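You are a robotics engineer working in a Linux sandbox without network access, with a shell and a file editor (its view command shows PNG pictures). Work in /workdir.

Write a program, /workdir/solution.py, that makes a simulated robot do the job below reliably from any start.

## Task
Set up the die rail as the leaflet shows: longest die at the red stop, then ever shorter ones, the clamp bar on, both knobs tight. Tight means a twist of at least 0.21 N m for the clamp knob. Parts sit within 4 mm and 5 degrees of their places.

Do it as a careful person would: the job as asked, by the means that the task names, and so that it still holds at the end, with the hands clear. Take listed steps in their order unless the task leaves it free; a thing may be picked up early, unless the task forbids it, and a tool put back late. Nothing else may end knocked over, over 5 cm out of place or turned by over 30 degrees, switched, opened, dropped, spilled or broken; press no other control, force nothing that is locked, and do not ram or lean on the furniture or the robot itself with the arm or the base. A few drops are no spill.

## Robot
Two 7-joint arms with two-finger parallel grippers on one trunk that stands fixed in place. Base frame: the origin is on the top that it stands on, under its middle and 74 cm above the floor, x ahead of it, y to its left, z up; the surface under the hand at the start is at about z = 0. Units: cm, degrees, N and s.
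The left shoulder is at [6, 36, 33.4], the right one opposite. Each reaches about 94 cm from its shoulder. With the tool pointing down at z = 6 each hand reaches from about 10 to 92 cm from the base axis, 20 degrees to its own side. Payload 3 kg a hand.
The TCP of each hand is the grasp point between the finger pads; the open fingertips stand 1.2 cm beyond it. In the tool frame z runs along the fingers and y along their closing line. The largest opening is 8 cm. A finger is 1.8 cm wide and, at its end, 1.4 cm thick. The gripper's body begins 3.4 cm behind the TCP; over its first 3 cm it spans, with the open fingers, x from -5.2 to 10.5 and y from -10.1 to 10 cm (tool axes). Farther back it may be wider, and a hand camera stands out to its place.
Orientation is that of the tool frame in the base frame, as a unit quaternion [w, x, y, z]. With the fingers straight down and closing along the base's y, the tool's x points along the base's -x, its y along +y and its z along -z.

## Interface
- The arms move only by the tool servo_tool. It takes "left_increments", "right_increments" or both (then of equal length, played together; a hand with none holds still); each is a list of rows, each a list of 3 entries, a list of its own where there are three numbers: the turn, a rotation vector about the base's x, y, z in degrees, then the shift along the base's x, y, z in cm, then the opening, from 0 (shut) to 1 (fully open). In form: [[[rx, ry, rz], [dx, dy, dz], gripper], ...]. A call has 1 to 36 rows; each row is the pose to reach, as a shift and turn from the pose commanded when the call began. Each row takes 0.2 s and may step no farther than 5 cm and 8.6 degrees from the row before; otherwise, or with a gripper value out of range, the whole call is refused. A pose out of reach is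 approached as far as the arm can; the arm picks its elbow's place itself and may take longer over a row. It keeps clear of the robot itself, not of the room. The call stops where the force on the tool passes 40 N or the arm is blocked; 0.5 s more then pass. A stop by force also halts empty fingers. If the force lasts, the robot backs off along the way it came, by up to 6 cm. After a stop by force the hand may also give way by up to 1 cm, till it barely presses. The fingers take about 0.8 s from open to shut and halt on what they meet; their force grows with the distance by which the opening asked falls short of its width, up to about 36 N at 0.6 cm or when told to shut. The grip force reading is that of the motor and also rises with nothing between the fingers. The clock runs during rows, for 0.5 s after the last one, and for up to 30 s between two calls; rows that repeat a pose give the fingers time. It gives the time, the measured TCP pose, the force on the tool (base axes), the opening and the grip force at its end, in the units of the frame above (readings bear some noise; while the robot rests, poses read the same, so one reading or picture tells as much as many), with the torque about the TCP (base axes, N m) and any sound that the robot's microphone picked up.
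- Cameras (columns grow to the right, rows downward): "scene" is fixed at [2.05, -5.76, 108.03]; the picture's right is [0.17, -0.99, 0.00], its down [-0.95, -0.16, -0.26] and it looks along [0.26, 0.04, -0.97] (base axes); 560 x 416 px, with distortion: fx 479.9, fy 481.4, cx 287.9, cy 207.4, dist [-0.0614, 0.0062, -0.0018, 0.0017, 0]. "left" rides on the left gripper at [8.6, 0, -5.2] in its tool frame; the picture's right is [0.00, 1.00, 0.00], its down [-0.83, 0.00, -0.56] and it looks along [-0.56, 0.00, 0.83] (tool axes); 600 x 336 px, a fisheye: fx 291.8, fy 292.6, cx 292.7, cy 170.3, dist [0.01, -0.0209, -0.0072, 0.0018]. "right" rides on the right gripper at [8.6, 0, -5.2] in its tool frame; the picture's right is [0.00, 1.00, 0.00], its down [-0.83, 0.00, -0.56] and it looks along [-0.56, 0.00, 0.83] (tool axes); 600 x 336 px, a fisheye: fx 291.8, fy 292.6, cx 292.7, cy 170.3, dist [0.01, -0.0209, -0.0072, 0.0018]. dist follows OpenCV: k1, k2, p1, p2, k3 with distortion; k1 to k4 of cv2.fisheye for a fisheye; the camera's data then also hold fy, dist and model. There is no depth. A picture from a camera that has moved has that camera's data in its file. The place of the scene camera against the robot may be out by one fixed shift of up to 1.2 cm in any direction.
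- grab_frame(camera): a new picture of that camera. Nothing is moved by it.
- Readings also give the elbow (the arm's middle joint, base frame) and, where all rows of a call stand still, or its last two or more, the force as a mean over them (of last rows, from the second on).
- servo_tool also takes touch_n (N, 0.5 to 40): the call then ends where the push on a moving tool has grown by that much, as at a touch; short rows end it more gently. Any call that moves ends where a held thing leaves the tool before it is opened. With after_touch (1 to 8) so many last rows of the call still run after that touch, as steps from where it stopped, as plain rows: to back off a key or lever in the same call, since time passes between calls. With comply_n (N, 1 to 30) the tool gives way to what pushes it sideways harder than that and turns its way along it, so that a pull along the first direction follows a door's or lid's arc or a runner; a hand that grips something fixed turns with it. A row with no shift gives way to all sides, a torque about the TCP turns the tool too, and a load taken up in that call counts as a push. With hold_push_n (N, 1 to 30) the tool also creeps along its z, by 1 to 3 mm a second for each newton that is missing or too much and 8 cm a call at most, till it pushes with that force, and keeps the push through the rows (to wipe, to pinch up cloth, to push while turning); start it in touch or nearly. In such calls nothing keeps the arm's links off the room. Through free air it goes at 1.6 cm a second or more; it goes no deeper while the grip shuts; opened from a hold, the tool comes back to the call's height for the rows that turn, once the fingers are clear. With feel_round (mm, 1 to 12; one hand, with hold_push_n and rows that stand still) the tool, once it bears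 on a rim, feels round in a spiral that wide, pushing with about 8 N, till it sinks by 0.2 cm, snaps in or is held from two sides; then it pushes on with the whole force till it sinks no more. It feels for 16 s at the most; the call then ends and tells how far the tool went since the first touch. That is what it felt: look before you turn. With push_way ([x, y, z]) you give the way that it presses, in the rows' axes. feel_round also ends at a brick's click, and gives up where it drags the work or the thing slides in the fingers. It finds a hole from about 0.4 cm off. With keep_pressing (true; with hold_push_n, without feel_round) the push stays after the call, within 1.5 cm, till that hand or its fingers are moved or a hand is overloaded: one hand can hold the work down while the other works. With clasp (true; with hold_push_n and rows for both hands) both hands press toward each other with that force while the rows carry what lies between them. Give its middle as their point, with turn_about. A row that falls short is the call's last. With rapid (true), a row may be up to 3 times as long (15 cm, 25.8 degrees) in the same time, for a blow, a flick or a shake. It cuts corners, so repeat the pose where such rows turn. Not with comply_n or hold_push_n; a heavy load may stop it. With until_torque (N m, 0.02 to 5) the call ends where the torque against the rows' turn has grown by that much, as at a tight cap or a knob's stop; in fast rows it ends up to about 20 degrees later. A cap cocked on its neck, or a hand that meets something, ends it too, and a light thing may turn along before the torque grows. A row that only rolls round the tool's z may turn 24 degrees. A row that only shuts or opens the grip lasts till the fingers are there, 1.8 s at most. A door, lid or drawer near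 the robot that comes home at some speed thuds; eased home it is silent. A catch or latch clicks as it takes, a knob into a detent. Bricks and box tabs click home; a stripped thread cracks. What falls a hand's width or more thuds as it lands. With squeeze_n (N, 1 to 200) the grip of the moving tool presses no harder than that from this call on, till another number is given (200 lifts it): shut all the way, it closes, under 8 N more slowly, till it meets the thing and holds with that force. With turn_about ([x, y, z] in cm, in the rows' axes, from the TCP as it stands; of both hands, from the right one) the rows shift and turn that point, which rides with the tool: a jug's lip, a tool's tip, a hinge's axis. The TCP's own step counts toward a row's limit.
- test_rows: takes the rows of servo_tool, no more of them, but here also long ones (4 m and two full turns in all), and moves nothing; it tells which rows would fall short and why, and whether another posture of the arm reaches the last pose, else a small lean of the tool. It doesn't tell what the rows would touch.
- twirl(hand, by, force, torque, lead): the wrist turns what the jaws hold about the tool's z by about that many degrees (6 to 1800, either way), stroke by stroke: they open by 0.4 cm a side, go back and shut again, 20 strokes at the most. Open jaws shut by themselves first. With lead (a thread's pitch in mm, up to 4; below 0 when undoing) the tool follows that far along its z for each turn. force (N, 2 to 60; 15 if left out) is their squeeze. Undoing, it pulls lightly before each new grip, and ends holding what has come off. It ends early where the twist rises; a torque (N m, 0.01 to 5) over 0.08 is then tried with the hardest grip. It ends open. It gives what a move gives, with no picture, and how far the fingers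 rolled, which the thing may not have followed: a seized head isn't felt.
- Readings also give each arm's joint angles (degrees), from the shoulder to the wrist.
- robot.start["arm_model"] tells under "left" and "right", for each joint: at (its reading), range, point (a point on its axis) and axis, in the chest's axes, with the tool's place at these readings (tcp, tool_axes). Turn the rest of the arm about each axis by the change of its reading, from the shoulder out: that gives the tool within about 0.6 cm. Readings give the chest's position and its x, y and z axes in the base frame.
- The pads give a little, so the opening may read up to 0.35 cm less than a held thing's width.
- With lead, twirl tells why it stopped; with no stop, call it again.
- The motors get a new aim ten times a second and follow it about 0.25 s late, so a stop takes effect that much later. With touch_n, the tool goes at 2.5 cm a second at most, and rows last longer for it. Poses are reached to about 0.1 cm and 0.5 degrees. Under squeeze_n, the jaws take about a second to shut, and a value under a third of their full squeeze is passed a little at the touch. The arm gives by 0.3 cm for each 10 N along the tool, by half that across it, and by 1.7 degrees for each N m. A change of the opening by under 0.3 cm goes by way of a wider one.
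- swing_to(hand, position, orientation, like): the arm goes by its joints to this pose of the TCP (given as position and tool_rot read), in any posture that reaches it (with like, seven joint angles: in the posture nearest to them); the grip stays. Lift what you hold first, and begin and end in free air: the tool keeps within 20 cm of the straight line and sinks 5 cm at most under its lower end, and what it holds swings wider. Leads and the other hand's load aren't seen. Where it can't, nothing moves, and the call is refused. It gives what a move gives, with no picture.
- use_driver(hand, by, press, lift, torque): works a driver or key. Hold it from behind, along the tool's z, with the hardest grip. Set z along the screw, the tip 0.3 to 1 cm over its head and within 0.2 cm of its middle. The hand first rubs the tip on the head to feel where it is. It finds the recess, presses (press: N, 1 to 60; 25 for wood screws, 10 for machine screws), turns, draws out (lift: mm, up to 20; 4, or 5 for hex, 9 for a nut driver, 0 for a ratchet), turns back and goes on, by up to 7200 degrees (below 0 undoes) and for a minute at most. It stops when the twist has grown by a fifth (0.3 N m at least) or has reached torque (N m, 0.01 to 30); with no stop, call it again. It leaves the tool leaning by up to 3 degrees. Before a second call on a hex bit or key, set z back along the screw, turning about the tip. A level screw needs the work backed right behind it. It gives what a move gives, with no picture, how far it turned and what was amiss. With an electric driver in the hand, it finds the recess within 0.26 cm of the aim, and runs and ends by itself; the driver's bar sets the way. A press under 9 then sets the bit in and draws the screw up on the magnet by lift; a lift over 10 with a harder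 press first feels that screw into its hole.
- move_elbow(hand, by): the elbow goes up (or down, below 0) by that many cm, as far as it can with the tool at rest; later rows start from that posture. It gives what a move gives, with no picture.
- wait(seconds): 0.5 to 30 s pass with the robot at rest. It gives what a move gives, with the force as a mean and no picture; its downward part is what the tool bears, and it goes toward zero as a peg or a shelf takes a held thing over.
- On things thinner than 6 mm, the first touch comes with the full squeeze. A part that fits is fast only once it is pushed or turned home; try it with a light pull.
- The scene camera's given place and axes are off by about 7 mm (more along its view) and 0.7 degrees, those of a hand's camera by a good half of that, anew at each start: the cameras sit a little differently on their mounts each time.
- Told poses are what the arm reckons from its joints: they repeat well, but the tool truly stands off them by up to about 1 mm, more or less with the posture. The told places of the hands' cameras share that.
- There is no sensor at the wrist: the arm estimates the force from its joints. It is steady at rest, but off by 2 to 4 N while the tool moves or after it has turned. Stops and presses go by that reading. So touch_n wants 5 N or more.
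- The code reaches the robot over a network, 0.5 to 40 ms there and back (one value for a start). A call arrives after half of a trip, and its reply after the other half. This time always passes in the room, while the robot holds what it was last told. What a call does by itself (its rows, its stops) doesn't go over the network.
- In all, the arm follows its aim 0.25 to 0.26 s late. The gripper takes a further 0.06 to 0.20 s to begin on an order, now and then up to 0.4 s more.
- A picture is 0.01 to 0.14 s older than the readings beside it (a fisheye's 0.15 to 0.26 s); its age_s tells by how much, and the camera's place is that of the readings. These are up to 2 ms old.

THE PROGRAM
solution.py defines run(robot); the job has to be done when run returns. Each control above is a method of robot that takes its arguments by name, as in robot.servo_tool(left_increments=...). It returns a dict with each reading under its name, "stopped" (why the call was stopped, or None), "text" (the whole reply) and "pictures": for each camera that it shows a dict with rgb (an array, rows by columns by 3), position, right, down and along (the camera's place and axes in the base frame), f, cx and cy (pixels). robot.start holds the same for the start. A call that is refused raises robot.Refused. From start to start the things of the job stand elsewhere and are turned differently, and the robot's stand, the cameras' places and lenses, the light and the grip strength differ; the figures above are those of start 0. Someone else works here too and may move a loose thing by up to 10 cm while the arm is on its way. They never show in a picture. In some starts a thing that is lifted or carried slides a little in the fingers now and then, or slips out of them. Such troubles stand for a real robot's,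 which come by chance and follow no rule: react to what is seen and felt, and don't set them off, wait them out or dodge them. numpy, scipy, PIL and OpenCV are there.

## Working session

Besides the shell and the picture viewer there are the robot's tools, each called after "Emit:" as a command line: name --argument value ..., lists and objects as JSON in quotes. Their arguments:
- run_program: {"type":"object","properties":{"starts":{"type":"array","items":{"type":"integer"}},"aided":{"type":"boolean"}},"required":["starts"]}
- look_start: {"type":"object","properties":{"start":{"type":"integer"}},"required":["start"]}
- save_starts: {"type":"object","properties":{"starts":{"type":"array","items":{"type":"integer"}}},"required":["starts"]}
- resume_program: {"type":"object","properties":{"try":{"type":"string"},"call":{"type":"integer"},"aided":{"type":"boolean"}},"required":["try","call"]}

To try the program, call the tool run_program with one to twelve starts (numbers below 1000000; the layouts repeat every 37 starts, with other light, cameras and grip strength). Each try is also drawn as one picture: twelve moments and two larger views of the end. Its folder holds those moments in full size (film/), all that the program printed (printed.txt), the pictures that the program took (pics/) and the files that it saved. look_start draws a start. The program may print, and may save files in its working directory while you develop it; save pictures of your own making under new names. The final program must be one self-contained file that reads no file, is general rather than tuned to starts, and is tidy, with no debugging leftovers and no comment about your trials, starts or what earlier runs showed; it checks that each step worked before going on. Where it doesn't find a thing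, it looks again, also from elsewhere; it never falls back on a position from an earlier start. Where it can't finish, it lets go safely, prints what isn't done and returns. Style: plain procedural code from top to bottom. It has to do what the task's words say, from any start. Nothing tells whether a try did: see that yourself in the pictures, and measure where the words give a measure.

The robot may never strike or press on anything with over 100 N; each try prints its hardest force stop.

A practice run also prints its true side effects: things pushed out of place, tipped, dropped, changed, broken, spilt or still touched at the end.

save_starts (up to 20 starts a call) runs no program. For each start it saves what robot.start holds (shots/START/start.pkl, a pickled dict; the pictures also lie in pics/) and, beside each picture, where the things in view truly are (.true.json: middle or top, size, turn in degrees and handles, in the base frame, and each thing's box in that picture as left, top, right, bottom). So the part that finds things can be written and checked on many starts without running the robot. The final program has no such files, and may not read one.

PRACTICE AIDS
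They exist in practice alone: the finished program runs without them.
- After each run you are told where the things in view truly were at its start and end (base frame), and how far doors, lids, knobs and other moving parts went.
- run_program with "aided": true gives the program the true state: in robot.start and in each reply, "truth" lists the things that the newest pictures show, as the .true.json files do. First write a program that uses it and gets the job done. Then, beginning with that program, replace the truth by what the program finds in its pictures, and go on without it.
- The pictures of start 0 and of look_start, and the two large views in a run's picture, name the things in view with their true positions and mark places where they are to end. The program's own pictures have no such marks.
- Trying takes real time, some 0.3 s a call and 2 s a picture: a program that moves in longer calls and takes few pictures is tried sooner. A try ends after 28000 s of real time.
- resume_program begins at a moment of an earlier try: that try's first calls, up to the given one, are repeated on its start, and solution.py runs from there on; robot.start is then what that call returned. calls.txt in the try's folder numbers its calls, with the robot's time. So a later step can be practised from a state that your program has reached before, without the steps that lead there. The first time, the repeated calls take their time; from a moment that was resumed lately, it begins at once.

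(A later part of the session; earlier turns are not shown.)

```bash
cd /workdir && grep -v '^   \.' runs/032_start145/log.txt | cut -c1-260 | head -150
```

```text
CALIBRATE [0.21 0.2  0.27 0.16 0.19 0.18]
STOCK {'left': [-0.41, 0.29, 0.04, 0.0, 0.08, -0.28], 'right': [-0.27, -0.36, -0.45, -0.15, 0.2, -0.21]}
   rail 1.0  [32.81  0.08  2.8 ] 0.0 
   leaflet 0.87  [57.06 -3.99 13.15] 1.9 
   bar 1.0  [13.98 -6.68  0.5 ] 172.1 
   knob 1.0  [41.04  1.77  1.2 ] -0.0 
   knob 1.0  [42.75 -6.45  1.2 ] -0.0 
   holder 1.0  [34.94 33.45  1.1 ] -0.0 
   holder 1.0  [ 34.99 -33.42   1.1 ] 0.1 
   50 mm die 1.0 True [ 34.98 -30.92   3.6 ] 90.1 
   70 mm die 1.0  [19.84 23.98  2.6 ] -139.1 
   40 mm die 1.0  [30.51 21.32  2.6 ] 27.1 
   25 mm die 1.0  [ 24.31 -20.48   2.6 ] 90.7 
   30 mm die 1.0  [ 38.7  -49.14   2.6 ] -159.4 
   15 mm die 1.0  [ 25.57 -29.81   2.6 ] 84.6 
   20 mm die 0.0  [29.68 50.53  1.  ] 65.2 
PLAN 70 mm die right w 7.0 open 8 at [0.  0.1 4.2] lean 10 10 costs 0.2 0.1 [51. 30.]
locate s23 70 mm die moved [-0.09  0.17  0.  ] [ 0.   0.  -1.2] merit 0.84 at [19.75 24.15  2.6 ] -140.3 | err [-0.05  0.05  0.  ] -140.0 0
LENGTH 7.0 6.96
hold s24 70 mm die moved [-0.07 -0.02  0.02] [-0.2 -0.3  0. ] merit 0.78 at [51.06 30.17 13.56] -179.7 | err [-0.04  0.17 -0.04] -180.0 0
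PLAN 70 mm die left w 1.6 open 4.2 at [-0.1  0.   4.2] lean 10 10 costs 0.0 0.1 goal
locate s25 70 mm die moved [ 0.02 -0.13  0.  ] [0. 0. 0.] merit 0.75 at [51.02 29.87  2.6 ] -180.0 | err [ 0.02 -0.03  0.  ] -180.0 0
LENGTH 7.0 6.94
>>> 187.4 Trying again: the 70 mm die has slipped.
    truth seventy[51.6, 25.6, 1.3]y-175t102 fifty[35.0, -31.0, 3.6]y-90t0 forty[30.5, 21.4, 2.6]y-154t0 thirty[38.7, -49.2, 2.6]y-160t0 twenty five[24.3, -20.5, 2.6]y91t0 twenty[29.7, 50.6, 1.0]y-26t90 fifteen[25.6, -29.9, 2.6]y84t0 knob[41.1, 1.7, 1.2]y40t0 k
there s34 50 mm die moved [0. 0. 0.] [ 0.  0. -0.] merit 0.66 at [ 35.01 -30.93   3.6 ] 90.4 | err [0.01 0.07 0.  ] -90.0 0
there s28 70 mm die moved [0. 0. 0.] [ 0.  0. -0.] merit 0.12 at [50.9  29.85  2.6 ] 177.1 | err [-0.7   4.25  1.3 ] -175.0 102
there s29 40 mm die moved [0. 0. 0.] [0. 0. 0.] merit 0.53 at [30.53 21.4   2.6 ] 26.8 | err [0.03 0.   0.  ] -154.0 0
there s26 25 mm die moved [0. 0. 0.] [0. 0. 0.] merit 0.51 at [ 24.33 -20.49   2.6 ] 91.4 | err [0.03 0.01 0.  ] 91.0 0
there s37 30 mm die moved [0. 0. 0.] [ 0.  0. -0.] merit 0.53 at [ 38.75 -49.14   2.6 ] -159.9 | err [0.05 0.06 0.  ] -160.0 0
there s36 15 mm die moved [0. 0. 0.] [0. 0. 0.] merit 0.46 at [ 25.6  -29.81   2.6 ] 84.0 | err [0.   0.09 0.  ] 84.0 0
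there s30 20 mm die moved [0. 0. 0.] [-0.  0. -0.] merit 0.46 at [29.71 50.58  1.  ] 65.0 | err [ 0.01 -0.02  0.  ] -26.0 90
SPOTS [[48.0, 26.0], [52.0, 28.0], [51.0, 24.0], [33.0, 0.0], [33.0, 8.0], [33.0, -8.0], [33.0, 16.0], [33.0, -16.0], [35.0, 34.0], [35.0, 42.0], [35.0, 26.0], [35.0, -33.0], [35.0, -25.0], [35.0, -41.0]]
DIES 70 mm die [48.5 26.   0. ] [np.float64(0.7), np.float64(0.7), np.float64(0.7), np.float64(0.7), np.float64(0.7), np.float64(0.7), np.float64(0.7), np.float64(0.7)]
STOCK {'left': [-0.41, 0.29, 0.04, 0.0, 0.08, -0.28], 'right': [-0.27, -0.36, -0.45, -0.15, 0.2, -0.21]}
   rail 1.0  [32.81  0.08  2.8 ] 0.0 
   leaflet 0.87  [56.95 -4.3  13.15] 1.9 
   50 mm die 1.0 True [ 35.01 -30.93   3.6 ] 90.4 
   40 mm die 1.0  [30.53 21.4   2.6 ] 26.8 
   25 mm die 1.0  [ 24.33 -20.49   2.6 ] 91.4 
   30 mm die 1.0  [ 38.75 -49.14   2.6 ] -159.9 
   15 mm die 1.0  [ 25.6  -29.81   2.6 ] 84.0 
   20 mm die 0.0  [29.71 50.58  1.  ] 65.0 
   bar 1.0  [14.07 -6.54  0.5 ] 172.0 
   knob 1.0  [41.07  1.79  1.2 ] -0.0 
   knob 1.0  [42.81 -6.43  1.2 ] -0.0 
   holder 1.0  [34.96 33.54  1.1 ] 0.0 
   holder 1.0  [ 35.   -33.42   1.1 ] 0.1 
   70 mm die -0.21  [51.48 25.5   1.49] 4.9 
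PLAN 70 mm die left w 7.0 open 8 at [0.  0.8 3.8] lean 2 2 costs 0.6 0.6 [54. 27.]
locate s46 70 mm die moved [ 0.04 -0.07  0.  ] [-0.   0.  -0.2] merit 0.79 at [51.51 25.43  1.49] 4.7 | err [-0.09 -0.17  0.19] -175.0 102
LENGTH 7.0 6.92
hold s47 70 mm die moved [-0.02  0.01  0.24] [-0.  -0.5 -0. ] merit 0.64 at [53.99 30.   12.08] -180.0 | err [-0.01  0.1  -0.12] 0.0 102
>>> 337.1 Trying again: the 70 mm die has slipped.
    truth seventy[54.1, 29.8, 1.3]y0t102 fifty[35.0, -31.0, 3.6]y-90t0 forty[30.5, 21.4, 2.6]y-154t0 thirty[38.7, -49.2, 2.6]y-160t0 twenty five[24.3, -20.5, 2.6]y91t0 twenty[29.7, 50.6, 1.0]y-26t90 fifteen[25.6, -29.9, 2.6]y84t0 bar[14.1, -6.6, 0.5]y82t0 knob
there s56 50 mm die moved [0. 0. 0.] [0. 0. 0.] merit 0.64 at [ 35.01 -30.94   3.6 ] 90.4 | err [0.01 0.06 0.  ] -90.0 0
there s51 40 mm die moved [0. 0. 0.] [0. 0. 0.] merit 0.53 at [30.52 21.43  2.6 ] 26.8 | err [0.02 0.03 0.  ] -154.0 0
there s56 25 mm die moved [0. 0. 0.] [ 0.  0. -0.] merit 0.52 at [ 24.32 -20.5    2.6 ] 91.0 | err [ 0.02 -0.    0.  ] 91.0 0
there s59 30 mm die moved [0. 0. 0.] [ 0.  0. -0.] merit 0.59 at [ 38.73 -49.16   2.6 ] -159.9 | err [0.03 0.04 0.  ] -160.0 0
there s58 15 mm die moved [0. 0. 0.] [0. 0. 0.] merit 0.44 at [ 25.6  -29.83   2.6 ] 83.7 | err [-0.    0.07  0.  ] 84.0 0
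there s54 20 mm die moved [0. 0. 0.] [ 0. -0.  0.] merit 0.45 at [29.7  50.57  1.  ] 65.1 | err [ 0.   -0.03  0.  ] -26.0 90
there s50 70 mm die moved [0. 0. 0.] [-0. -0. -0.] merit 0.1 at [51.7  25.14  1.49] 5.6 | err [-2.4  -4.66  0.19] 0.0 102
SPOTS [[52.0, 28.0], [52.0, 32.0], [55.0, 32.0], [33.0, 0.0], [33.0, 8.0], [33.0, -8.0], [33.0, 16.0], [33.0, -16.0], [35.0, 34.0], [35.0, 42.0], [35.0, 26.0], [35.0, -33.0], [35.0, -25.0], [35.0, -41.0]]
DIES 70 mm die [51.5 28.   0. ] [np.float64(0.74), np.float64(0.74), np.float64(0.74), np.float64(0.74), np.float64(0.74), np.float64(0.74), np.float64(0.74), np.float64(0.74)]
STOCK {'left': [-0.41, 0.29, 0.04, 0.0, 0.08, -0.28], 'right': [-0.27, -0.36, -0.45, -0.15, 0.2, -0.21]}
   rail 1.0  [32.81  0.08  2.8 ] 0.0 
   leaflet 0.87  [56.78 -4.11 13.15] 2.0 
   50 mm die 1.0 True [ 35.01 -30.94   3.6 ] 90.4 
   40 mm die 1.0  [30.52 21.43  2.6 ] 26.8 
   25 mm die 1.0  [ 24.32 -20.5    2.6 ] 91.0 
   30 mm die 1.0  [ 38.73 -49.16   2.6 ] -159.9 
   15 mm die 1.0  [ 25.6  -29.83   2.6 ] 83.7 
   20 mm die 0.0  [29.7  50.57  1.  ] 65.1 
   bar 1.0  [14.05 -6.63  0.5 ] 172.1 
   knob 1.0  [41.06  1.79  1.2 ] -0.0 
   knob 1.0  [42.79 -6.43  1.2 ] -0.0 
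   holder 1.0  [34.94 33.55  1.1 ] 0.1 
   holder 1.0  [ 34.99 -33.41   1.1 ] 0.1 
   70 mm die -0.21  [54.04 29.79  1.5 ] -0.5 
PLAN 70 mm die left w 7.0 open 8 at [-0.  -0.8  4.6] lean 32 70 costs 2.7 0.7 [54. 33.]
locate s68 70 mm die moved [ 0.03 -0.09  0.  ] [0.  0.  0.1] merit 0.74 at [54.07 29.7   1.5 ] -0.3 | err [-0.03 -0.1   0.2 ] 0.0 102
LENGTH 7.0 6.93
hold s69 70 mm die moved [0.02 0.   0.29] [ 0.2 -0.  -0. ] merit 0.87 at [53.91 32.8  13.55] 150.0 | err [-0.09 -0.2  -0.25] 150.0 0
PLAN 70 mm die left w 1.6 open 4.2 at [-0.1  0.   4.2] lean 10 10 costs 0.2 0.2 goal
locate s70 70 mm die moved [ 0.13 -0.02  0.  ] [ 0.  0. -0.] merit 0.69 at [54.13 32.98  2.6 ] 150.0 | err [ 0.03 -0.12  0.  ] 150.0 0
LENGTH 7.0 6.92
>>> 517.9 Trying again: the 70 mm die has slipped.
    truth seventy[52.8, 34.2, 2.7]y149t5 fifty[35.0, -31.0, 3.6]y-90t0 forty[30.5, 21.4, 2.6]y-154t0 thirty[38.7, -49.2, 2.6]y-160t0 twenty five[24.3, -20.5, 2.6]y91t0 twenty[29.7, 50.6, 1.0]y-26t90 fifteen[25.6, -29.9, 2.6]y84t0 bar[14.1, -6.6, 0.5]y82t0 knob
there s81 50 mm die moved [0. 0. 0.] [ 0.  0. -0.] merit 0.65 at [ 35.02 -30.92   3.6 ] 90.1 | err [0.02 0.08 0.  ] -90.0 0
there s74 40 mm die moved [0. 0. 0.] [0. 0. 0.] merit 0.53 at [30.53 21.42  2.6 ] 26.7 | err [0.03 0.02 0.  ] -154.0 0
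there s81 25 mm die moved [0. 0. 0.] [ 0.  0. -0.] merit 0.53 at [ 24.32 -20.49   2.6 ] 91.2 | err [0.02 0.01 0.  ] 91.0 0
there s82 30 mm die moved [0. 0. 0.] [ 0.  0. -0.] merit 0.59 at [ 38.73 -49.16   2.6 ] -159.5 | err [0.03 0.04 0.  ] -160.0 0
there s81 15 mm die moved [0. 0. 0.] [0. 0. 0.] merit 0.44 at [ 25.6  -29.81   2.6 ] 84.8 | err [-0.    0.09  0.  ] 84.0 0
there s77 20 mm die moved [0. 0. 0.] [ 0.  0. -0.] merit 0.44 at [29.71 50.56  1.  ] 65.2 | err [ 0.01 -0.04  0.  ] -26.0 90
there s73 70 mm die moved [0. 0. 0.] [0. 0. 0.] merit 0.28 at [54.07 33.12  2.6 ] 150.3 | err [ 1.37 -0.88  0.  ] 150.0 0
STOCK {'left': [-0.41, 0.29, 0.04, 0.0, 0.08, -0.28], 'right': [-0.27, -0.36, -0.45, -0.15, 0.2, -0.21]}
   rail 1.0  [32.81  0.08  2.8 ] 0.0 
   leaflet 0.87  [56.76 -4.17 13.15] 1.8 
   50 mm die 1.0 True [ 35.02 -30.92   3.6 ] 90.1 
   40 mm die 1.0  [30.53 21.42  2.6 ] 26.7 
   25 mm die 1.0  [ 24.32 -20.49   2.6 ] 91.2 
   30 mm die 1.0  [ 38.73 -49.16   2.6 ] -159.5 
   15 mm die 1.0  [ 25.6  -29.81   2.6 ] 84.8 
   20 mm die 0.0  [29.71 50.56  1.  ] 65.2 
   70 mm die 1.0  [54.07 33.12  2.6 ] 150.3 
   bar 1.0  [14.07 -6.49  0.5 ] 172.1 
   knob 1.0  [41.07  1.79  1.2 ] -0.0 
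   knob 1.0  [42.78 -6.44  1.2 ] -0.0 
   holder 1.0  [34.95 33.51  1.1 ] 0.0 
   holder 1.0  [ 34.99 -33.41   1.1 ] 0.1 
PLAN 70 mm die left w 1.6 open 4.2 at [-0.1  0.   4.8] lean 20 20 costs 0.2 0.4 goal
locate s85 70 mm die moved [-1.4   0.76  0.  ] [ 0.   0.  -0.3] merit 0.73 at [52.67 33.88  2.6 ] 150.0 | err [-0.03 -0.12  0.  ] 150.0 0
LENGTH 7.0 6.95
hold s86 70 mm die moved [-0.08 -0.01  0.06] [ 0.  -0.4 -0. ] merit 0.67 at [33.87  9.18 13.53] 90.1 | err [-0.03 -0.12 -0.07] 90.0 0
rail s86 rail moved [-0.   -0.21  0.  ] [ 0.  0. -0.] merit 0.98 at [32.81 -0.13  2.8 ] 0.0
hold s87 70 mm die moved [-0.02 -0.03  0.07] [0.1 0.2 0. ] merit 0.68 at [33.84  8.45  7.31] 89.7 | err [-0.06 -0.15 -0.19] 90.0 0
rail s87 rail moved [ 0.   -0.19  0.  ] [0. 0. 0.] merit 0.87 at [32.81 -0.11  2.8 ] 0.0
rail s88 rail moved [ 0.02 -0.19  0.  ] [0. 0. 0.] merit 0.96 at [32.83 -0.11  2.8 ] 0.0
seated s88 70 mm die moved [ 0.01 -0.03 -0.08] [ 0.  0. -0.] merit 0.64 at [33.94  9.02  4.32] 90.0 | err [-0.06 -0.08 -0.08] 90.0 0
PLAN 50 mm die left w 1.6 open 4.2 at [ 0.1 -0.   4.2] lean 10 10 costs 0.1 1.5 goal
locate s89 50 mm die moved [-0.08 -0.22  0.  ] [ 0.   0.  -0.1] merit 0.72 at [ 34.94 -31.15   3.6 ] 90.0 | err [-0.06 -0.15  0.  ] -90.0 0
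LENGTH 5.0 5.02
>>> 636.0 Trying again: the 50 mm die has slipped.
    truth seventy[34.0, 9.1, 4.4]y90t0 fifty[42.7, -33.6, 1.3]y-93t102 forty[30.5, 21.4, 2.6]y-154t0 thirty[38.7, -49.2, 2.6]y-160t0 twenty five[24.3, -20.5, 2.6]y91t0 twenty[29.7, 50.6, 1.0]y-26t90 fifteen[25.6, -29.9, 2.6]y84t0 bar[14.1, -6.6, 0.5]y82t0 knob
there s98 50 mm die moved [0. 0. 0.] [0. 0. 0.] merit 0.34 at [ 34.63 -31.25   3.6 ] 89.9 | err [-8.07  2.35  2.3 ] -93.0 102
there s91 40 mm die moved [0. 0. 0.] [0. 0. 0.] merit 0.53 at [30.53 21.41  2.6 ] 26.6 | err [0.03 0.01 0.  ] -154.0 0
there s100 25 mm die moved [0. 0. 0.] [0. 0. 0.] merit 0.54 at [ 24.32 -20.5    2.6 ] 91.5 | err [ 0.02 -0.    0.  ] 91.0 0
there s101 30 mm die moved [0. 0. 0.] [ 0.  0. -0.] merit 0.61 at [ 38.74 -49.13   2.6 ] -159.5 | err [0.04 0.07 0.  ] -160.0 0
there s100 15 mm die moved [0. 0. 0.] [ 0.  0. -0.] merit 0.43 at [ 25.59 -29.83   2.6 ] 84.2 | err [-0.01  0.07  0.  ] 84.0 0
there s94 20 mm die moved [0. 0. 0.] [ 0.  0. -0.] merit 0.46 at [29.72 50.59  1.  ] 65.3 | err [ 0.02 -0.01  0.  ] -26.0 90
STOCK {'left': [-0.41, 0.29, 0.04, 0.0, 0.08, -0.28], 'right': [-0.27, -0.36, -0.45, -0.15, 0.2, -0.21]}
   rail 1.0  [32.81  0.08  2.8 ] 0.0 
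   leaflet 0.87  [56.77 -4.18 13.15] 2.1 
   70 mm die 1.0 True [33.91  9.24  4.4 ] 90.0 True
   50 mm die 1.0 True [ 34.63 -31.25   3.6 ] 89.9 
   40 mm die 1.0  [30.53 21.41  2.6 ] 26.6 
   25 mm die 1.0  [ 24.32 -20.5    2.6 ] 91.5 
   30 mm die 1.0  [ 38.74 -49.13   2.6 ] -159.5 
   15 mm die 1.0  [ 25.59 -29.83   2.6 ] 84.2 
   20 mm die 0.0  [29.72 50.59  1.  ] 65.3 
   bar 1.0  [14.08 -6.66  0.5 ] 172.1 
   knob 1.0  [42.81 -6.45  1.2 ] -0.0 
   knob 1.0  [41.06  1.79  1.2 ] -0.0 
   holder 1.0  [34.95 33.51  1.1 ] 0.0 
   holder 1.0  [ 34.99 -33.4    1.1 ] 0.1 
PLAN 50 mm die left w 1.6 open 4.2 at [ 0.  -0.   4.2] lean 0 0 costs 0.4 0.9 goal
locate s104 50 mm die moved [-0.47  0.39  0.  ] [ 0.   0.  -0.3] merit 0.33 at [ 34.16 -30.86   3.6 ] 89.5 | err [ 8.56 -0.96  1.  ] 84.0 0
>>> 711.0 Trying again: the 50 mm die is not where it was.
    truth seventy[34.0, 9.1, 4.4]y90t0 fifty[42.7, -33.6, 1.3]y-93t102 forty[30.5, 21.4, 2.6]y-154t0 thirty[38.7, -49.2, 2.6]y-160t0 twenty five[24.3, -20.5, 2.6]y91t0 twenty[29.7, 50.6, 1.0]y-26t90 fifteen[25.6, -29.9, 2.6]y84t0 bar[14.1, -6.6, 0.5]y82t0 knob
there s108 40 mm die moved [0. 0. 0.] [ 0.  0. -0.] merit 0.53 at [30.51 21.43  2.6 ] 26.8 | err [0.01 0.03 0.  ] -154.0 0
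```

```bash
cd /workdir && grep -v '^   \.' runs/032_start145/log.txt | grep -vE '^(there|   [0-9a-z]|rail|LENGTH|seated)' | cut -c1-230 | tail -n +42
```

```text
SPOTS [[41.0, -35.0], [41.0, -32.0], [44.0, -34.0], [33.0, 0.0], [33.0, 8.0], [33.0, -8.0], [33.0, 16.0], [33.0, -16.0], [35.0, 34.0], [35.0, 42.0], [35.0, 26.0], [35.0, -33.0], [35.0, -25.0], [35.0, -41.0]]
DIES 50 mm die [ 41. -35.   0.] [np.float64(0.68), np.float64(0.68), np.float64(0.68), np.float64(0.68), np.float64(0.68), np.float64(0.42), np.float64(0.42), np.float64(0.41)]
STOCK {'left': [-0.41, 0.29, 0.04, 0.0, 0.08, -0.28], 'right': [-0.27, -0.36, -0.45, -0.15, 0.2, -0.21]}
PLAN 50 mm die right w 5.0 open 6.3 at [0.  0.8 4.6] lean 32 70 costs 4.7 0.7 [ 51. -42.]
locate s125 50 mm die moved [0.08 0.11 0.  ] [-0. -0. -0.] merit 0.78 at [ 42.79 -33.5    1.43] 87.4 | err [0.09 0.1  0.13] -93.0 102
>>> 862.2 Trying again: the right arm was stopped on its way: stopped (right hand): the held thing left the tool; the commanded pose is now the measured one.
    truth seventy[34.0, 9.1, 4.4]y90t0 fifty[47.5, -25.9, 1.3]y107t102 forty[30.5, 21.4, 2.6]y-154t0 thirty[38.7, -49.2, 2.6]y-160t0 twenty five[24.3, -20.5, 2.6]y91t0 twenty[29.7, 50.6, 1.0]y-26t90 fifteen[25.6, -29.9, 2.6]y84t0 
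SPOTS [[47.0, -24.0], [46.0, -28.0], [50.0, -28.0], [33.0, 0.0], [33.0, 8.0], [33.0, -8.0], [33.0, 16.0], [33.0, -16.0], [34.0, -33.0], [34.0, -25.0], [34.0, -41.0], [35.0, 34.0], [35.0, 42.0], [35.0, 26.0]]
DIES 50 mm die [ 47.  -23.5   0. ] [np.float64(0.7), np.float64(0.7), np.float64(0.7), np.float64(0.7), np.float64(0.7), np.float64(0.7), np.float64(0.25)]
STOCK {'left': [-0.41, 0.29, 0.04, 0.0, 0.08, -0.28], 'right': [-0.27, -0.36, -0.45, -0.15, 0.2, -0.21]}
PLAN 50 mm die right w 5.0 open 6.3 at [0.  0.8 4. ] lean 33 32 costs 8.0 1.7 [ 51. -39.]
locate s146 50 mm die moved [0.03 0.04 0.  ] [-0.  -0.   0.2] merit 0.83 at [ 47.46 -25.79   1.4 ] -73.3 | err [-0.04  0.11  0.1 ] 107.0 102
hold s147 50 mm die moved [-0.02  0.08  0.08] [-0. -1.  0.] merit 0.86 at [ 54.03 -38.99  12.18] 89.9 | err [ 0.03  0.11 -0.02] -90.0 102
PLAN 50 mm die right w 5.0 open 7.6 at [0.  0.8 4.6] lean 32 70 costs 7.5 0.4 [ 54. -39.]
locate s148 50 mm die moved [-0.02 -0.    0.  ] [-0.  -0.  -0.5] merit 0.82 at [ 53.98 -39.     1.34] 89.5 | err [-0.02  0.1   0.04] -91.0 102
hold s149 50 mm die moved [-0.05  0.04  0.04] [-0.1 -0.4 -0. ] merit 0.91 at [ 54.   -38.88  13.49] -149.9 | err [ 0.    0.12 -0.11] 30.0 1
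PLAN 50 mm die right w 1.6 open 4.2 at [-0.1  0.   4.2] lean 10 10 costs 1.2 0.4 goal
locate s150 50 mm die moved [-0.01  0.01  0.  ] [ 0.   0.  -0.2] merit 0.72 at [ 53.99 -38.99   2.6 ] -150.2 | err [-0.01  0.01  0.  ] 30.0 0
hold s151 50 mm die moved [-0.02 -0.02 -0.05] [-0.1 -0.2 -0. ] merit 0.62 at [34.    3.21 13.59] -90.1 | err [0.   0.11 0.09] 90.0 0
hold s152 50 mm die moved [-0.02  0.01  0.06] [ 0.1 -0.7 -0. ] merit 0.59 at [33.9   2.66  7.38] -90.1 | err [-0.    0.06 -0.02] 90.0 0
PLAN 40 mm die right w 1.6 open 4.2 at [0.9 0.  4.8] lean 10 10 costs 2.5 3.0 goal
locate s154 40 mm die moved [-0.03  0.05  0.  ] [ 0.   0.  -0.4] merit 0.77 at [30.48 21.47  2.6 ] 26.4 | err [-0.02  0.07  0.  ] -154.0 0
hold s155 40 mm die moved [-0.08 -0.    0.39] [ 0.  -3.1  0. ] merit 0.57 at [33.85 -1.4  13.27] -89.9 | err [-0.05  0.1   0.07] 90.0 4
hold s156 40 mm die moved [-0.   -0.02  0.09] [-0.  -0.6 -0. ] merit 0.49 at [33.94 -1.91  7.35] -90.1 | err [-0.06  0.09 -0.05] 90.0 1
PLAN 30 mm die right w 1.6 open 4.2 at [-0.1  0.   4.2] lean 20 20 costs 1.1 4.2 goal
locate s158 30 mm die moved [-0.03  0.02  0.  ] [0.  0.  0.3] merit 0.64 at [ 38.7  -49.14   2.6 ] -159.7 | err [-0.    0.06  0.  ] -160.0 0
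hold s159 30 mm die moved [-0.    0.01  0.01] [-0.   0.2 -0. ] merit 0.68 at [33.91 -4.69 13.61] 90.0 | err [0.01 0.01 0.01] 90.0 0
hold s160 30 mm die moved [ 0.02 -0.01 -0.  ] [-0.   0.1 -0. ] merit 0.52 at [33.97 -5.27  7.39] 90.0 | err [-0.03  0.03 -0.01] 90.0 0
PLAN 25 mm die left w 1.6 open 4.2 at [ 0.6 -0.   4.2] lean 0 0 costs 0.3 1.7 goal
locate s162 25 mm die moved [-0.08 -0.14  0.  ] [ 0.   0.  -0.8] merit 0.69 at [ 24.26 -20.65   2.6 ] 90.7 | err [-0.04 -0.15  0.  ] 91.0 0
hold s163 25 mm die moved [ 0.03 -0.04  0.05] [-0.1 -0.6  0. ] merit 0.47 at [33.95 -7.62 13.52] -89.8 | err [-0.05  0.08 -0.08] -90.0 0
hold s164 25 mm die moved [ 0.    0.04 -0.01] [ 0.  -0.1  0. ] merit 0.39 at [33.87 -8.07  7.43] -89.8 | err [-0.03  0.03 -0.07] -90.0 1
PLAN 20 mm die left w 1.6 open 4.2 at [-0.7  0.   4.1] lean 50 40 costs 4.9 0.6 [51. 36.]
locate s166 20 mm die moved [-0.04 -0.06  0.  ] [-0.  -0.  -0.5] merit 0.91 at [29.66 50.5   1.  ] 64.9 | err [-0.04 -0.1   0.  ] -26.0 90
>>> 1297.5 Trying again: the left arm was stopped on its way: stopped (left hand): the held thing left the tool; the commanded pose is now the measured one.
    truth seventy[34.0, 9.1, 4.4]y90t0 fifty[34.0, 3.1, 4.4]y90t0 forty[34.0, -1.4, 4.4]y90t0 thirty[34.0, -4.9, 4.4]y90t0 twenty five[34.0, -7.7, 4.4]y-90t0 twenty[36.9, 50.7, 1.0]y83t90 fifteen[25.6, -29.9, 2.6]y84t0 bar[14.1, -
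SPOTS [[36.0, 50.0], [37.0, 54.0], [14.0, -2.0], [33.0, 0.0], [33.0, 8.0], [33.0, -8.0], [33.0, 16.0], [33.0, -16.0], [34.0, -33.0], [34.0, -25.0], [34.0, -41.0], [35.0, 34.0], [35.0, 42.0], [35.0, 26.0]]
DIES 20 mm die [36.5 50.   0. ] [np.float64(0.61), np.float64(0.61), np.float64(0.61), np.float64(0.61), np.float64(0.61), np.float64(0.61), np.float64(0.23), np.float64(0.17)]
STOCK {'left': [-0.41, 0.29, 0.04, 0.0, 0.08, -0.28], 'right': [-0.27, -0.36, -0.45, -0.15, 0.2, -0.21]}
PLAN 20 mm die left w 1.6 open 2.9000000000000004 at [-0.8  0.   4.6] lean 20 70 costs 7.1 1.8 [51. 42.]
locate s187 20 mm die moved [0.03 0.04 0.  ] [0.  0.  0.1] merit 0.63 at [36.85 50.69  1.17] -13.7 | err [-0.05 -0.01  0.17] 83.0 90
hold s188 20 mm die moved [ 0.18 -0.01  0.29] [-0.1  3.  -0. ] merit 0.64 at [50.64 41.81 13.62] -150.0 | err [-0.06 -0.09  0.12] 30.0 2
PLAN 20 mm die left w 1.6 open 4.2 at [0.6 0.  4.2] lean 0 0 costs 1.4 1.2 goal
locate s189 20 mm die moved [-0.13 -0.03  0.  ] [ 0.   0.  -1.1] merit 0.67 at [50.87 41.97  2.6 ] -151.1 | err [-0.13 -0.13  0.  ] 30.0 0
>>> 1491.3 Trying again: the left arm was stopped on its way: stopped (left hand): the held thing left the tool; the commanded pose is now the measured one.
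    truth seventy[34.0, 9.1, 4.4]y90t0 fifty[34.0, 3.1, 4.4]y90t0 forty[34.0, -1.4, 4.4]y90t0 thirty[34.0, -4.9, 4.4]y90t0 twenty five[34.0, -7.7, 4.4]y-90t0 twenty[50.3, 24.6, 1.0]y-159t90 fifteen[25.6, -29.9, 2.6]y84t0 bar[14.1,
SPOTS [[50.0, 26.0], [52.0, 23.0], [33.0, 45.0], [33.0, 0.0], [33.0, 8.0], [33.0, -8.0], [33.0, 16.0], [33.0, -16.0], [35.0, 34.0], [35.0, 42.0], [35.0, 26.0], [34.0, -33.0], [34.0, -25.0], [34.0, -41.0]]
DIES 20 mm die [49.5 26.   0. ] [np.float64(0.57), np.float64(0.57), np.float64(0.57), np.float64(0.56), np.float64(0.56), np.float64(0.56), np.float64(0.56), np.float64(0.56)]
STOCK {'left': [-0.41, 0.29, 0.04, 0.0, 0.08, -0.28], 'right': [-0.27, -0.36, -0.45, -0.15, 0.2, -0.21]}
PLAN 20 mm die left w 1.6 open 4.2 at [-0.7  0.   4.1] lean 50 40 costs 6.5 0.6 [51. 36.]
locate s209 20 mm die moved [ 0.01 -0.03  0.  ] [ 0.  -0.  -0.5] merit 0.91 at [50.23 24.59  1.19] -51.4 | err [-0.07 -0.01  0.19] -159.0 90
hold s210 20 mm die moved [-0.13 -0.02 -0.1 ] [-0.  -0.7  0. ] merit 0.35 at [50.91 36.02 13.77] -179.8 | err [0.11 0.02 0.17] 0.0 0
PLAN 20 mm die left w 1.6 open 4.2 at [ 0.6 -0.   4.2] lean 0 0 costs 3.8 2.6 goal
locate s211 20 mm die moved [-0.09 -0.06  0.  ] [0.  0.  0.4] merit 0.68 at [50.91 35.94  2.6 ] -179.6 | err [ 0.01 -0.06  0.  ] 0.0 0
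hold s212 20 mm die moved [-0.03 -0.    0.05] [-0.1 -0.8  0. ] merit 0.49 at [33.93 -9.75 13.57] -90.2 | err [-0.07  0.05 -0.03] 90.0 0
hold s213 20 mm die moved [ 0.01 -0.    0.02] [-0.   0.2  0. ] merit 0.4 at [ 33.88 -10.27   7.4 ] -90.0 | err [-0.02  0.13 -0.1 ] 90.0 1
PLAN 15 mm die left w 1.6 open 4.2 at [0.6 0.  4.2] lean 0 0 costs 5.4 2.4 goal
locate s215 15 mm die moved [-0.07 -0.02  0.  ] [ 0.  0. -0.] merit 0.66 at [ 25.53 -29.84   2.6 ] 85.0 | err [-0.07  0.06  0.  ] 84.0 0
hold s216 15 mm die moved [-0.11  0.01  0.02] [ 0. -1.  0.] merit 0.52 at [ 33.94 -11.69  13.57] -90.2 | err [-0.06 -0.09 -0.03] -90.0 0
hold s217 15 mm die moved [ 0.   -0.04 -0.01] [ 0.1  0.  -0. ] merit 0.31 at [ 33.89 -12.27   7.41] -90.2 | err [-0.01 -0.17  0.01] -90.0 1
SLIDE bar left [ 8. -5.  0.] 1.1
locate s221 bar moved [-0.17 -0.07  0.  ] [0. 0. 0.] merit 0.93 at [13.9  -6.73  0.5 ] 172.0 | err [-0.2  -0.13  0.  ] 82.0 0
PLAN bar left w 3.0 open 5.6 at [ 0.  -0.1  1.5] lean 10 10 costs 4.3 2.7 goal
locate s222 bar moved [-0.13  0.3   0.  ] [  0.    0.  -12.6] merit 0.95 at [ 21.68 -11.41   0.5 ] 159.4 | err [-0.12 -0.11  0.  ] 69.0 0
hold s223 bar moved [-0.03 -0.02  0.09] [-0.2 -0.5  0.2] merit 0.98 at [33.94  0.09 11.4 ] -0.2 | err [-0.06  0.09 -0.1 ] -90.0 0
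locate s224 bar moved [ 0.02 -0.16  0.  ] [ 0.   0.  -0.1] merit 0.92 at [33.93 -0.08  7.5 ] -0.0 | err [-0.07 -0.08  0.  ] -90.0 0
locate s225 bar moved [0.03 0.1  0.  ] [ 0.   0.  -0.1] merit 0.93 at [3.397e+01 2.000e-02 7.500e+00] -0.1 | err [-0.03  0.02  0.  ] -90.0 0
hold s226 bar moved [-0.02  0.    0.04] [ 0. -0. -0.] merit 0.84 at [ 3.149e+01 -1.000e-02  6.770e+00] 0.2 | err [-0.01 -0.11 -0.03] -90.0 0
MISS left [ 0.05 -0.07  0.09] [-0.02 -0.15  0.05]
hold s227 bar moved [-0.04 -0.03 -0.  ] [0. 0. 0.] merit 0.79 at [31.51  0.1   6.86] 0.1 | err [0.01 0.   0.06] -90.0 0
MISS right [ 0.01 -0.02 -0.01] [-0.01 -0.04 -0.  ]
PLAN knob right w 3.1 open 5.7 at [-0.  0.  2.] lean 0 0 costs 6.6 1.2 goal
locate s230 knob moved [-0.02  0.02  0.  ] [0. 0. 0.] merit 0.88 at [41.04  1.8   1.2 ] 0.0 | err [-0.06  0.1   0.  ] 40.0 0
hold s231 knob moved [ 0.05 -0.    0.03] [-0.  -0.1 -0. ] merit 0.91 at [31.54 16.67 12.23] -119.8 | err [0.04 0.17 0.03] -106.0 0
hold s232 knob moved [ 0.02 -0.04  0.02] [-0.  -0.2  0. ] merit 0.89 at [31.5  16.57  8.32] -119.8 | err [-0.    0.17  0.02] -106.0 0
ABOVE -0.01
PULL 0.01
PLAN knob left w 3.1 open 5.7 at [0. 0. 2.] lean 0 0 costs 7.2 0.9 goal
locate s233 knob moved [-0.1  -0.13  0.  ] [0. 0. 0.] merit 0.88 at [42.69 -6.57  1.2 ] 0.0 | err [-0.11 -0.07  0.  ] -11.0 0
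hold s234 knob moved [ 0.13 -0.06  0.13] [-0.  -1.7 -0. ] merit 0.85 at [ 31.44 -16.54  12.09] 179.8 | err [ 0.04 -0.04 -0.11] 177.0 0
hold s235 knob moved [ 0.03  0.03 -0.05] [-0.   0.6 -0. ] merit 0.87 at [ 31.54 -16.46   8.34] -179.7 | err [-0.06 -0.06 -0.06] 177.0 1
ABOVE -0.06
PULL 0.01
locate s236 knob moved [-0.   -0.13  0.  ] [0. 0. 0.] merit 0.93 at [ 31.52 -16.55   6.65] -180.0 | err [-0.08 -0.05 -0.05] -60.0 0
locate s238 knob moved [ 0.05 -0.03  0.  ] [0. 0. 0.] merit 0.93 at [31.56 16.55  6.65] -120.0 | err [-0.04  0.05 -0.05] 22.0 0
>>> 2344.4 The die rail is set up.
    truth seventy[34.0, 9.1, 4.4]y90t0 fifty[34.0, 3.1, 4.4]y90t0 forty[34.0, -1.4, 4.4]y90t0 thirty[34.0, -4.9, 4.4]y90t0 twenty five[34.0, -7.6, 4.4]y-90t0 twenty[34.0, -9.9, 4.4]y90t0 fifteen[34.0, -11.6, 4.4]y-90t0 bar[31.5, 0
real 2847 cpu 241 robot 2344.4
```

```bash
cd /workdir && grep -n -B22 -A3 'not tight yet' runs/032_start116/log.txt | cut -c1-330; grep twirl runs/032_start116/log.txt | cut -c1-400
```

```text
449-   . servo_tool 715.7 {'touch_n': 16} l [31.56, -36.26, 7.52] F[3.4, 0.1, -10.3] M[0.08, 0.01, -0.04] w2.92 J[40, 74, 56, 63, -58, 68, -178] 
450-PULL 0.0
451-   . servo_tool 717.2  l [31.55, -36.26, 7.51] F[0.3, 0.3, 0.1] M[0.07, 0.09, -0.06] w4.22 J[40, 74, 55, 63, -58, 68, -178] 
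452-   . servo_tool 718.8  l [31.48, -36.44, 11.2] F[-0.2, 0.8, -1.8] M[0.02, -0.07, 0.0] w4.22 J[40, 71, 56, 64, -56, 70, -178] 
453-   . servo_tool 719.7  l [31.42, -36.39, 12.25] F[0.9, 1.1, -1.2] M[0.07, 0.0, 0.05] w4.22 J[39, 70, 57, 64, -56, 70, -178] 
454-   . servo_tool 720.8  l [31.41, -36.39, 12.25] F[0.6, 1.2, -0.8] M[0.08, -0.04, 0.09] w4.22 J[39, 70, 57, 64, -56, 70, -178] 
455-   . swing_to 722.9  l [31.55, -36.32, 15.2] F[2.8, 1.7, -1.4] M[-0.03, 0.31, 0.24] w4.22 J[42, 64, 50, 63, -47, 71, -121] 
456-   . swing_to 724.9  l [31.59, -36.42, 19.02] F[0.6, 0.6, -1.2] M[0.01, -0.05, 0.14] w4.22 J[46, 58, 43, 62, -38, 73, -64] 
457-   . swing_to 725.8  l [31.57, -36.44, 13.05] F[2.2, 2.5, 1.1] M[-0.12, 0.18, 0.17] w4.22 J[47, 62, 41, 63, -39, 68, -64] 
458-locate s74 knob moved [-0.17 -0.1   0.  ] [0. 0. 0.] merit 0.92 at [ 31.42 -36.54   6.65] 150.3 | err [-0.18 -0.04 -0.05] -67.0 0
459-   . servo_tool 727.9  l [31.42, -36.54, 13.06] F[3.0, 3.1, -0.8] M[-0.1, 0.35, 0.16] w4.22 J[47, 62, 41, 63, -39, 68, -64] 
460-   . servo_tool 731.0 {'touch_n': 9} l [31.37, -36.57, 7.51] F[-1.0, -2.4, 1.1] M[0.11, -0.1, 0.04] w4.22 J[48, 67, 38, 62, -40, 63, -63] 
461-   . twirl 794.9 {'by': 1000, 'force': 15, 'torque': 0.3, 'lead': 1.25} l [31.55, -36.43, 7.22] F[-1.6, -2.8, -0.6] M[0.14, -0.28, 0.02] w4.83 J[50, 67, 36, 61, -38, 64, -165] None fingers rolled: 1000.0
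462-   . twirl 858.1 {'by': 1000, 'force': 15, 'torque': 0.3, 'lead': 1.25} l [31.56, -36.37, 6.83] F[-3.4, -3.4, 0.7] M[0.31, -0.22, 0.0] w4.86 J[48, 67, 38, 62, -41, 62, -194] None fingers rolled: 930.0
463-   . twirl 883.0 {'by': 1000, 'force': 15, 'torque': 0.3, 'lead': 1.25} l [31.58, -36.43, 6.83] F[-1.8, -3.3, 0.8] M[0.31, -0.24, 0.02] w4.92 J[60, 62, 18, 63, -19, 58, -52] the twist at the wrist rose to the torque asked for fingers rolled: 87.0
464-   . twirl 900.4 {'by': 120, 'force': 40, 'torque': 0.45, 'lead': 1.25} l [31.5, -36.47, 6.82] F[-1.9, -2.6, 0.3] M[0.24, -0.19, -0.07] w4.65 J[55, 63, 26, 63, -28, 59, -101] the twist at the wrist rose to the torque asked for fingers rolled: 83.0
465-   . twirl 926.3 {'by': 120, 'force': 40, 'torque': 0.3, 'lead': 1.25} l [31.61, -36.48, 6.81] F[-0.5, -3.1, 0.7] M[0.19, -0.07, -0.05] w4.53 J[55, 63, 25, 63, -27, 59, -100] None fingers rolled: 120.0
466-   . servo_tool 927.2  l [31.61, -36.48, 6.8] F[-0.9, -2.8, 1.0] M[0.14, -0.12, -0.05] w4.24 J[55, 63, 25, 63, -27, 59, -100] 
467-   . servo_tool 928.7  l [31.58, -36.49, 9.87] F[0.0, -3.6, 1.2] M[0.21, -0.17, 0.03] w4.24 J[55, 60, 26, 64, -27, 61, -100] 
468-   . servo_tool 929.6  l [31.58, -36.52, 12.16] F[-1.9, -2.1, 0.5] M[0.03, -0.24, -0.02] w4.24 J[55, 58, 26, 64, -26, 63, -100] 
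469-rail s75 rail moved [-0.25 -0.05  0.  ] [0. 0. 0.] merit 0.85 at [ 32.56 -19.99   2.8 ] 0.3
470-seated s75 knob moved [ 0.02 -0.04 -0.11] [ 0.  0. -0.] merit 0.84 at [ 31.37 -36.53   5.89] 0.3 | err [-0.23 -0.03 -0.11] 155.0 0
471:>>> 930.7 Trying again: the knob is not tight yet.
472-    truth seventy[34.0, -10.9, 4.4]y-90t0 fifty[34.0, -16.9, 4.4]y90t0 forty[34.0, -21.4, 4.4]y-90t0 thirty[34.0, -24.9, 4.4]y90t0 twenty five[34.0, -27.6, 4.4]y-90t0 twenty[34.0, -29.9, 4.4]y90t0 fifteen[34.0, -31.6, 4.4]y90t0 bar[31.6, -20.0, 4.3]y-90t0 knob[31.6, -3.5, 6.7]y-22t0 knob[31.6, -36.5, 6.0]y155t0 die holder[43
473-   . wait 932.4 {'seconds': 1} 
474-   . swing_to 934.9  l [32.95, -19.86, 26.19] F[-3.3, -4.0, 0.3] M[0.3, -0.36, -0.15] w4.24 J[50, 22, 16, 98, -4, 70, -28] 
   . twirl 794.9 {'by': 1000, 'force': 15, 'torque': 0.3, 'lead': 1.25} l [31.55, -36.43, 7.22] F[-1.6, -2.8, -0.6] M[0.14, -0.28, 0.02] w4.83 J[50, 67, 36, 61, -38, 64, -165] None fingers rolled: 1000.0
   . twirl 858.1 {'by': 1000, 'force': 15, 'torque': 0.3, 'lead': 1.25} l [31.56, -36.37, 6.83] F[-3.4, -3.4, 0.7] M[0.31, -0.22, 0.0] w4.86 J[48, 67, 38, 62, -41, 62, -194] None fingers rolled: 930.0
   . twirl 883.0 {'by': 1000, 'force': 15, 'torque': 0.3, 'lead': 1.25} l [31.58, -36.43, 6.83] F[-1.8, -3.3, 0.8] M[0.31, -0.24, 0.02] w4.92 J[60, 62, 18, 63, -19, 58, -52] the twist at the wrist rose to the torque asked for fingers rolled: 87.0
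   . twirl 900.4 {'by': 120, 'force': 40, 'torque': 0.45, 'lead': 1.25} l [31.5, -36.47, 6.82] F[-1.9, -2.6, 0.3] M[0.24, -0.19, -0.07] w4.65 J[55, 63, 26, 63, -28, 59, -101] the twist at the wrist rose to the torque asked for fingers rolled: 83.0
   . twirl 926.3 {'by': 120, 'force': 40, 'torque': 0.3, 'lead': 1.25} l [31.61, -36.48, 6.81] F[-0.5, -3.1, 0.7] M[0.19, -0.07, -0.05] w4.53 J[55, 63, 25, 63, -27, 59, -100] None fingers rolled: 120.0
   . twirl 1064.4 {'by': 1000, 'force': 15, 'torque': 0.3, 'lead': 1.25} l [31.57, -36.49, 7.7] F[1.2, -3.8, -3.8] M[0.44, 0.01, -0.07] w4.6 J[52, 64, 31, 62, -32, 61, -119] None fingers rolled: 610.0
   . twirl 1091.1 {'by': 1000, 'force': 15, 'torque': 0.3, 'lead': 1.25} l [31.56, -36.44, 7.71] F[0.8, -2.0, -1.7] M[0.25, 0.09, -0.21] w4.75 J[61, 61, 15, 62, -15, 59, -22] the twist at the wrist rose to the torque asked for fingers rolled: 132.0
   . twirl 1099.5 {'by': 120, 'force': 40, 'torque': 0.45, 'lead': 1.25} l [31.5, -36.53, 7.7] F[2.8, -0.9, -2.7] M[0.13, 0.3, -0.06] w4.54 J[52, 65, 33, 61, -34, 63, -136] None fingers rolled: 120.0
   . twirl 1111.8 {'by': 120, 'force': 40, 'torque': 0.3, 'lead': 1.25} l [31.59, -36.49, 7.72] F[0.0, -3.0, -1.4] M[0.45, -0.07, -0.13] w4.69 J[51, 66, 34, 61, -35, 63, -148] the twist at the wrist rose to the torque asked for fingers rolled: 11.0
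   . twirl 1199.6 {'by': 1000, 'force': 15, 'torque': 0.3, 'lead': 1.25} r [31.58, -3.55, 7.19] F[3.6, -2.6, 0.0] M[0.29, 0.39, 0.15] w4.88 J[62, 12, -9, 153, 4, 16, 0] None fingers rolled: 1000.0
   . twirl 1274.7 {'by': 1000, 'force': 15, 'torque': 0.3, 'lead': 1.25} r [31.62, -3.49, 6.99] F[2.5, -2.6, 0.2] M[0.25, 0.05, 0.19] w4.79 J[58, 12, -6, 153, 3, 15, -9] the twist at the wrist rose to the torque asked for fingers rolled: 924.0
   . twirl 1283.0 {'by': 120, 'force': 40, 'torque': 0.45, 'lead': 1.25} r [31.61, -3.68, 6.99] F[7.1, -8.2, -0.3] M[0.79, 0.43, 0.22] w4.64 J[69, 12, -15, 153, 11, 16, 106] None fingers rolled: 120.0
   . twirl 1303.2 {'by': 120, 'force': 40, 'torque': 0.3, 'lead': 1.25} r [31.64, -3.63, 6.97] F[7.7, -8.6, -1.2] M[0.99, 0.47, 0.23] w4.83 J[84, 14, -28, 152, 22, 17, 117] the twist at the wrist rose to the torque asked for fingers rolled: 18.0
```

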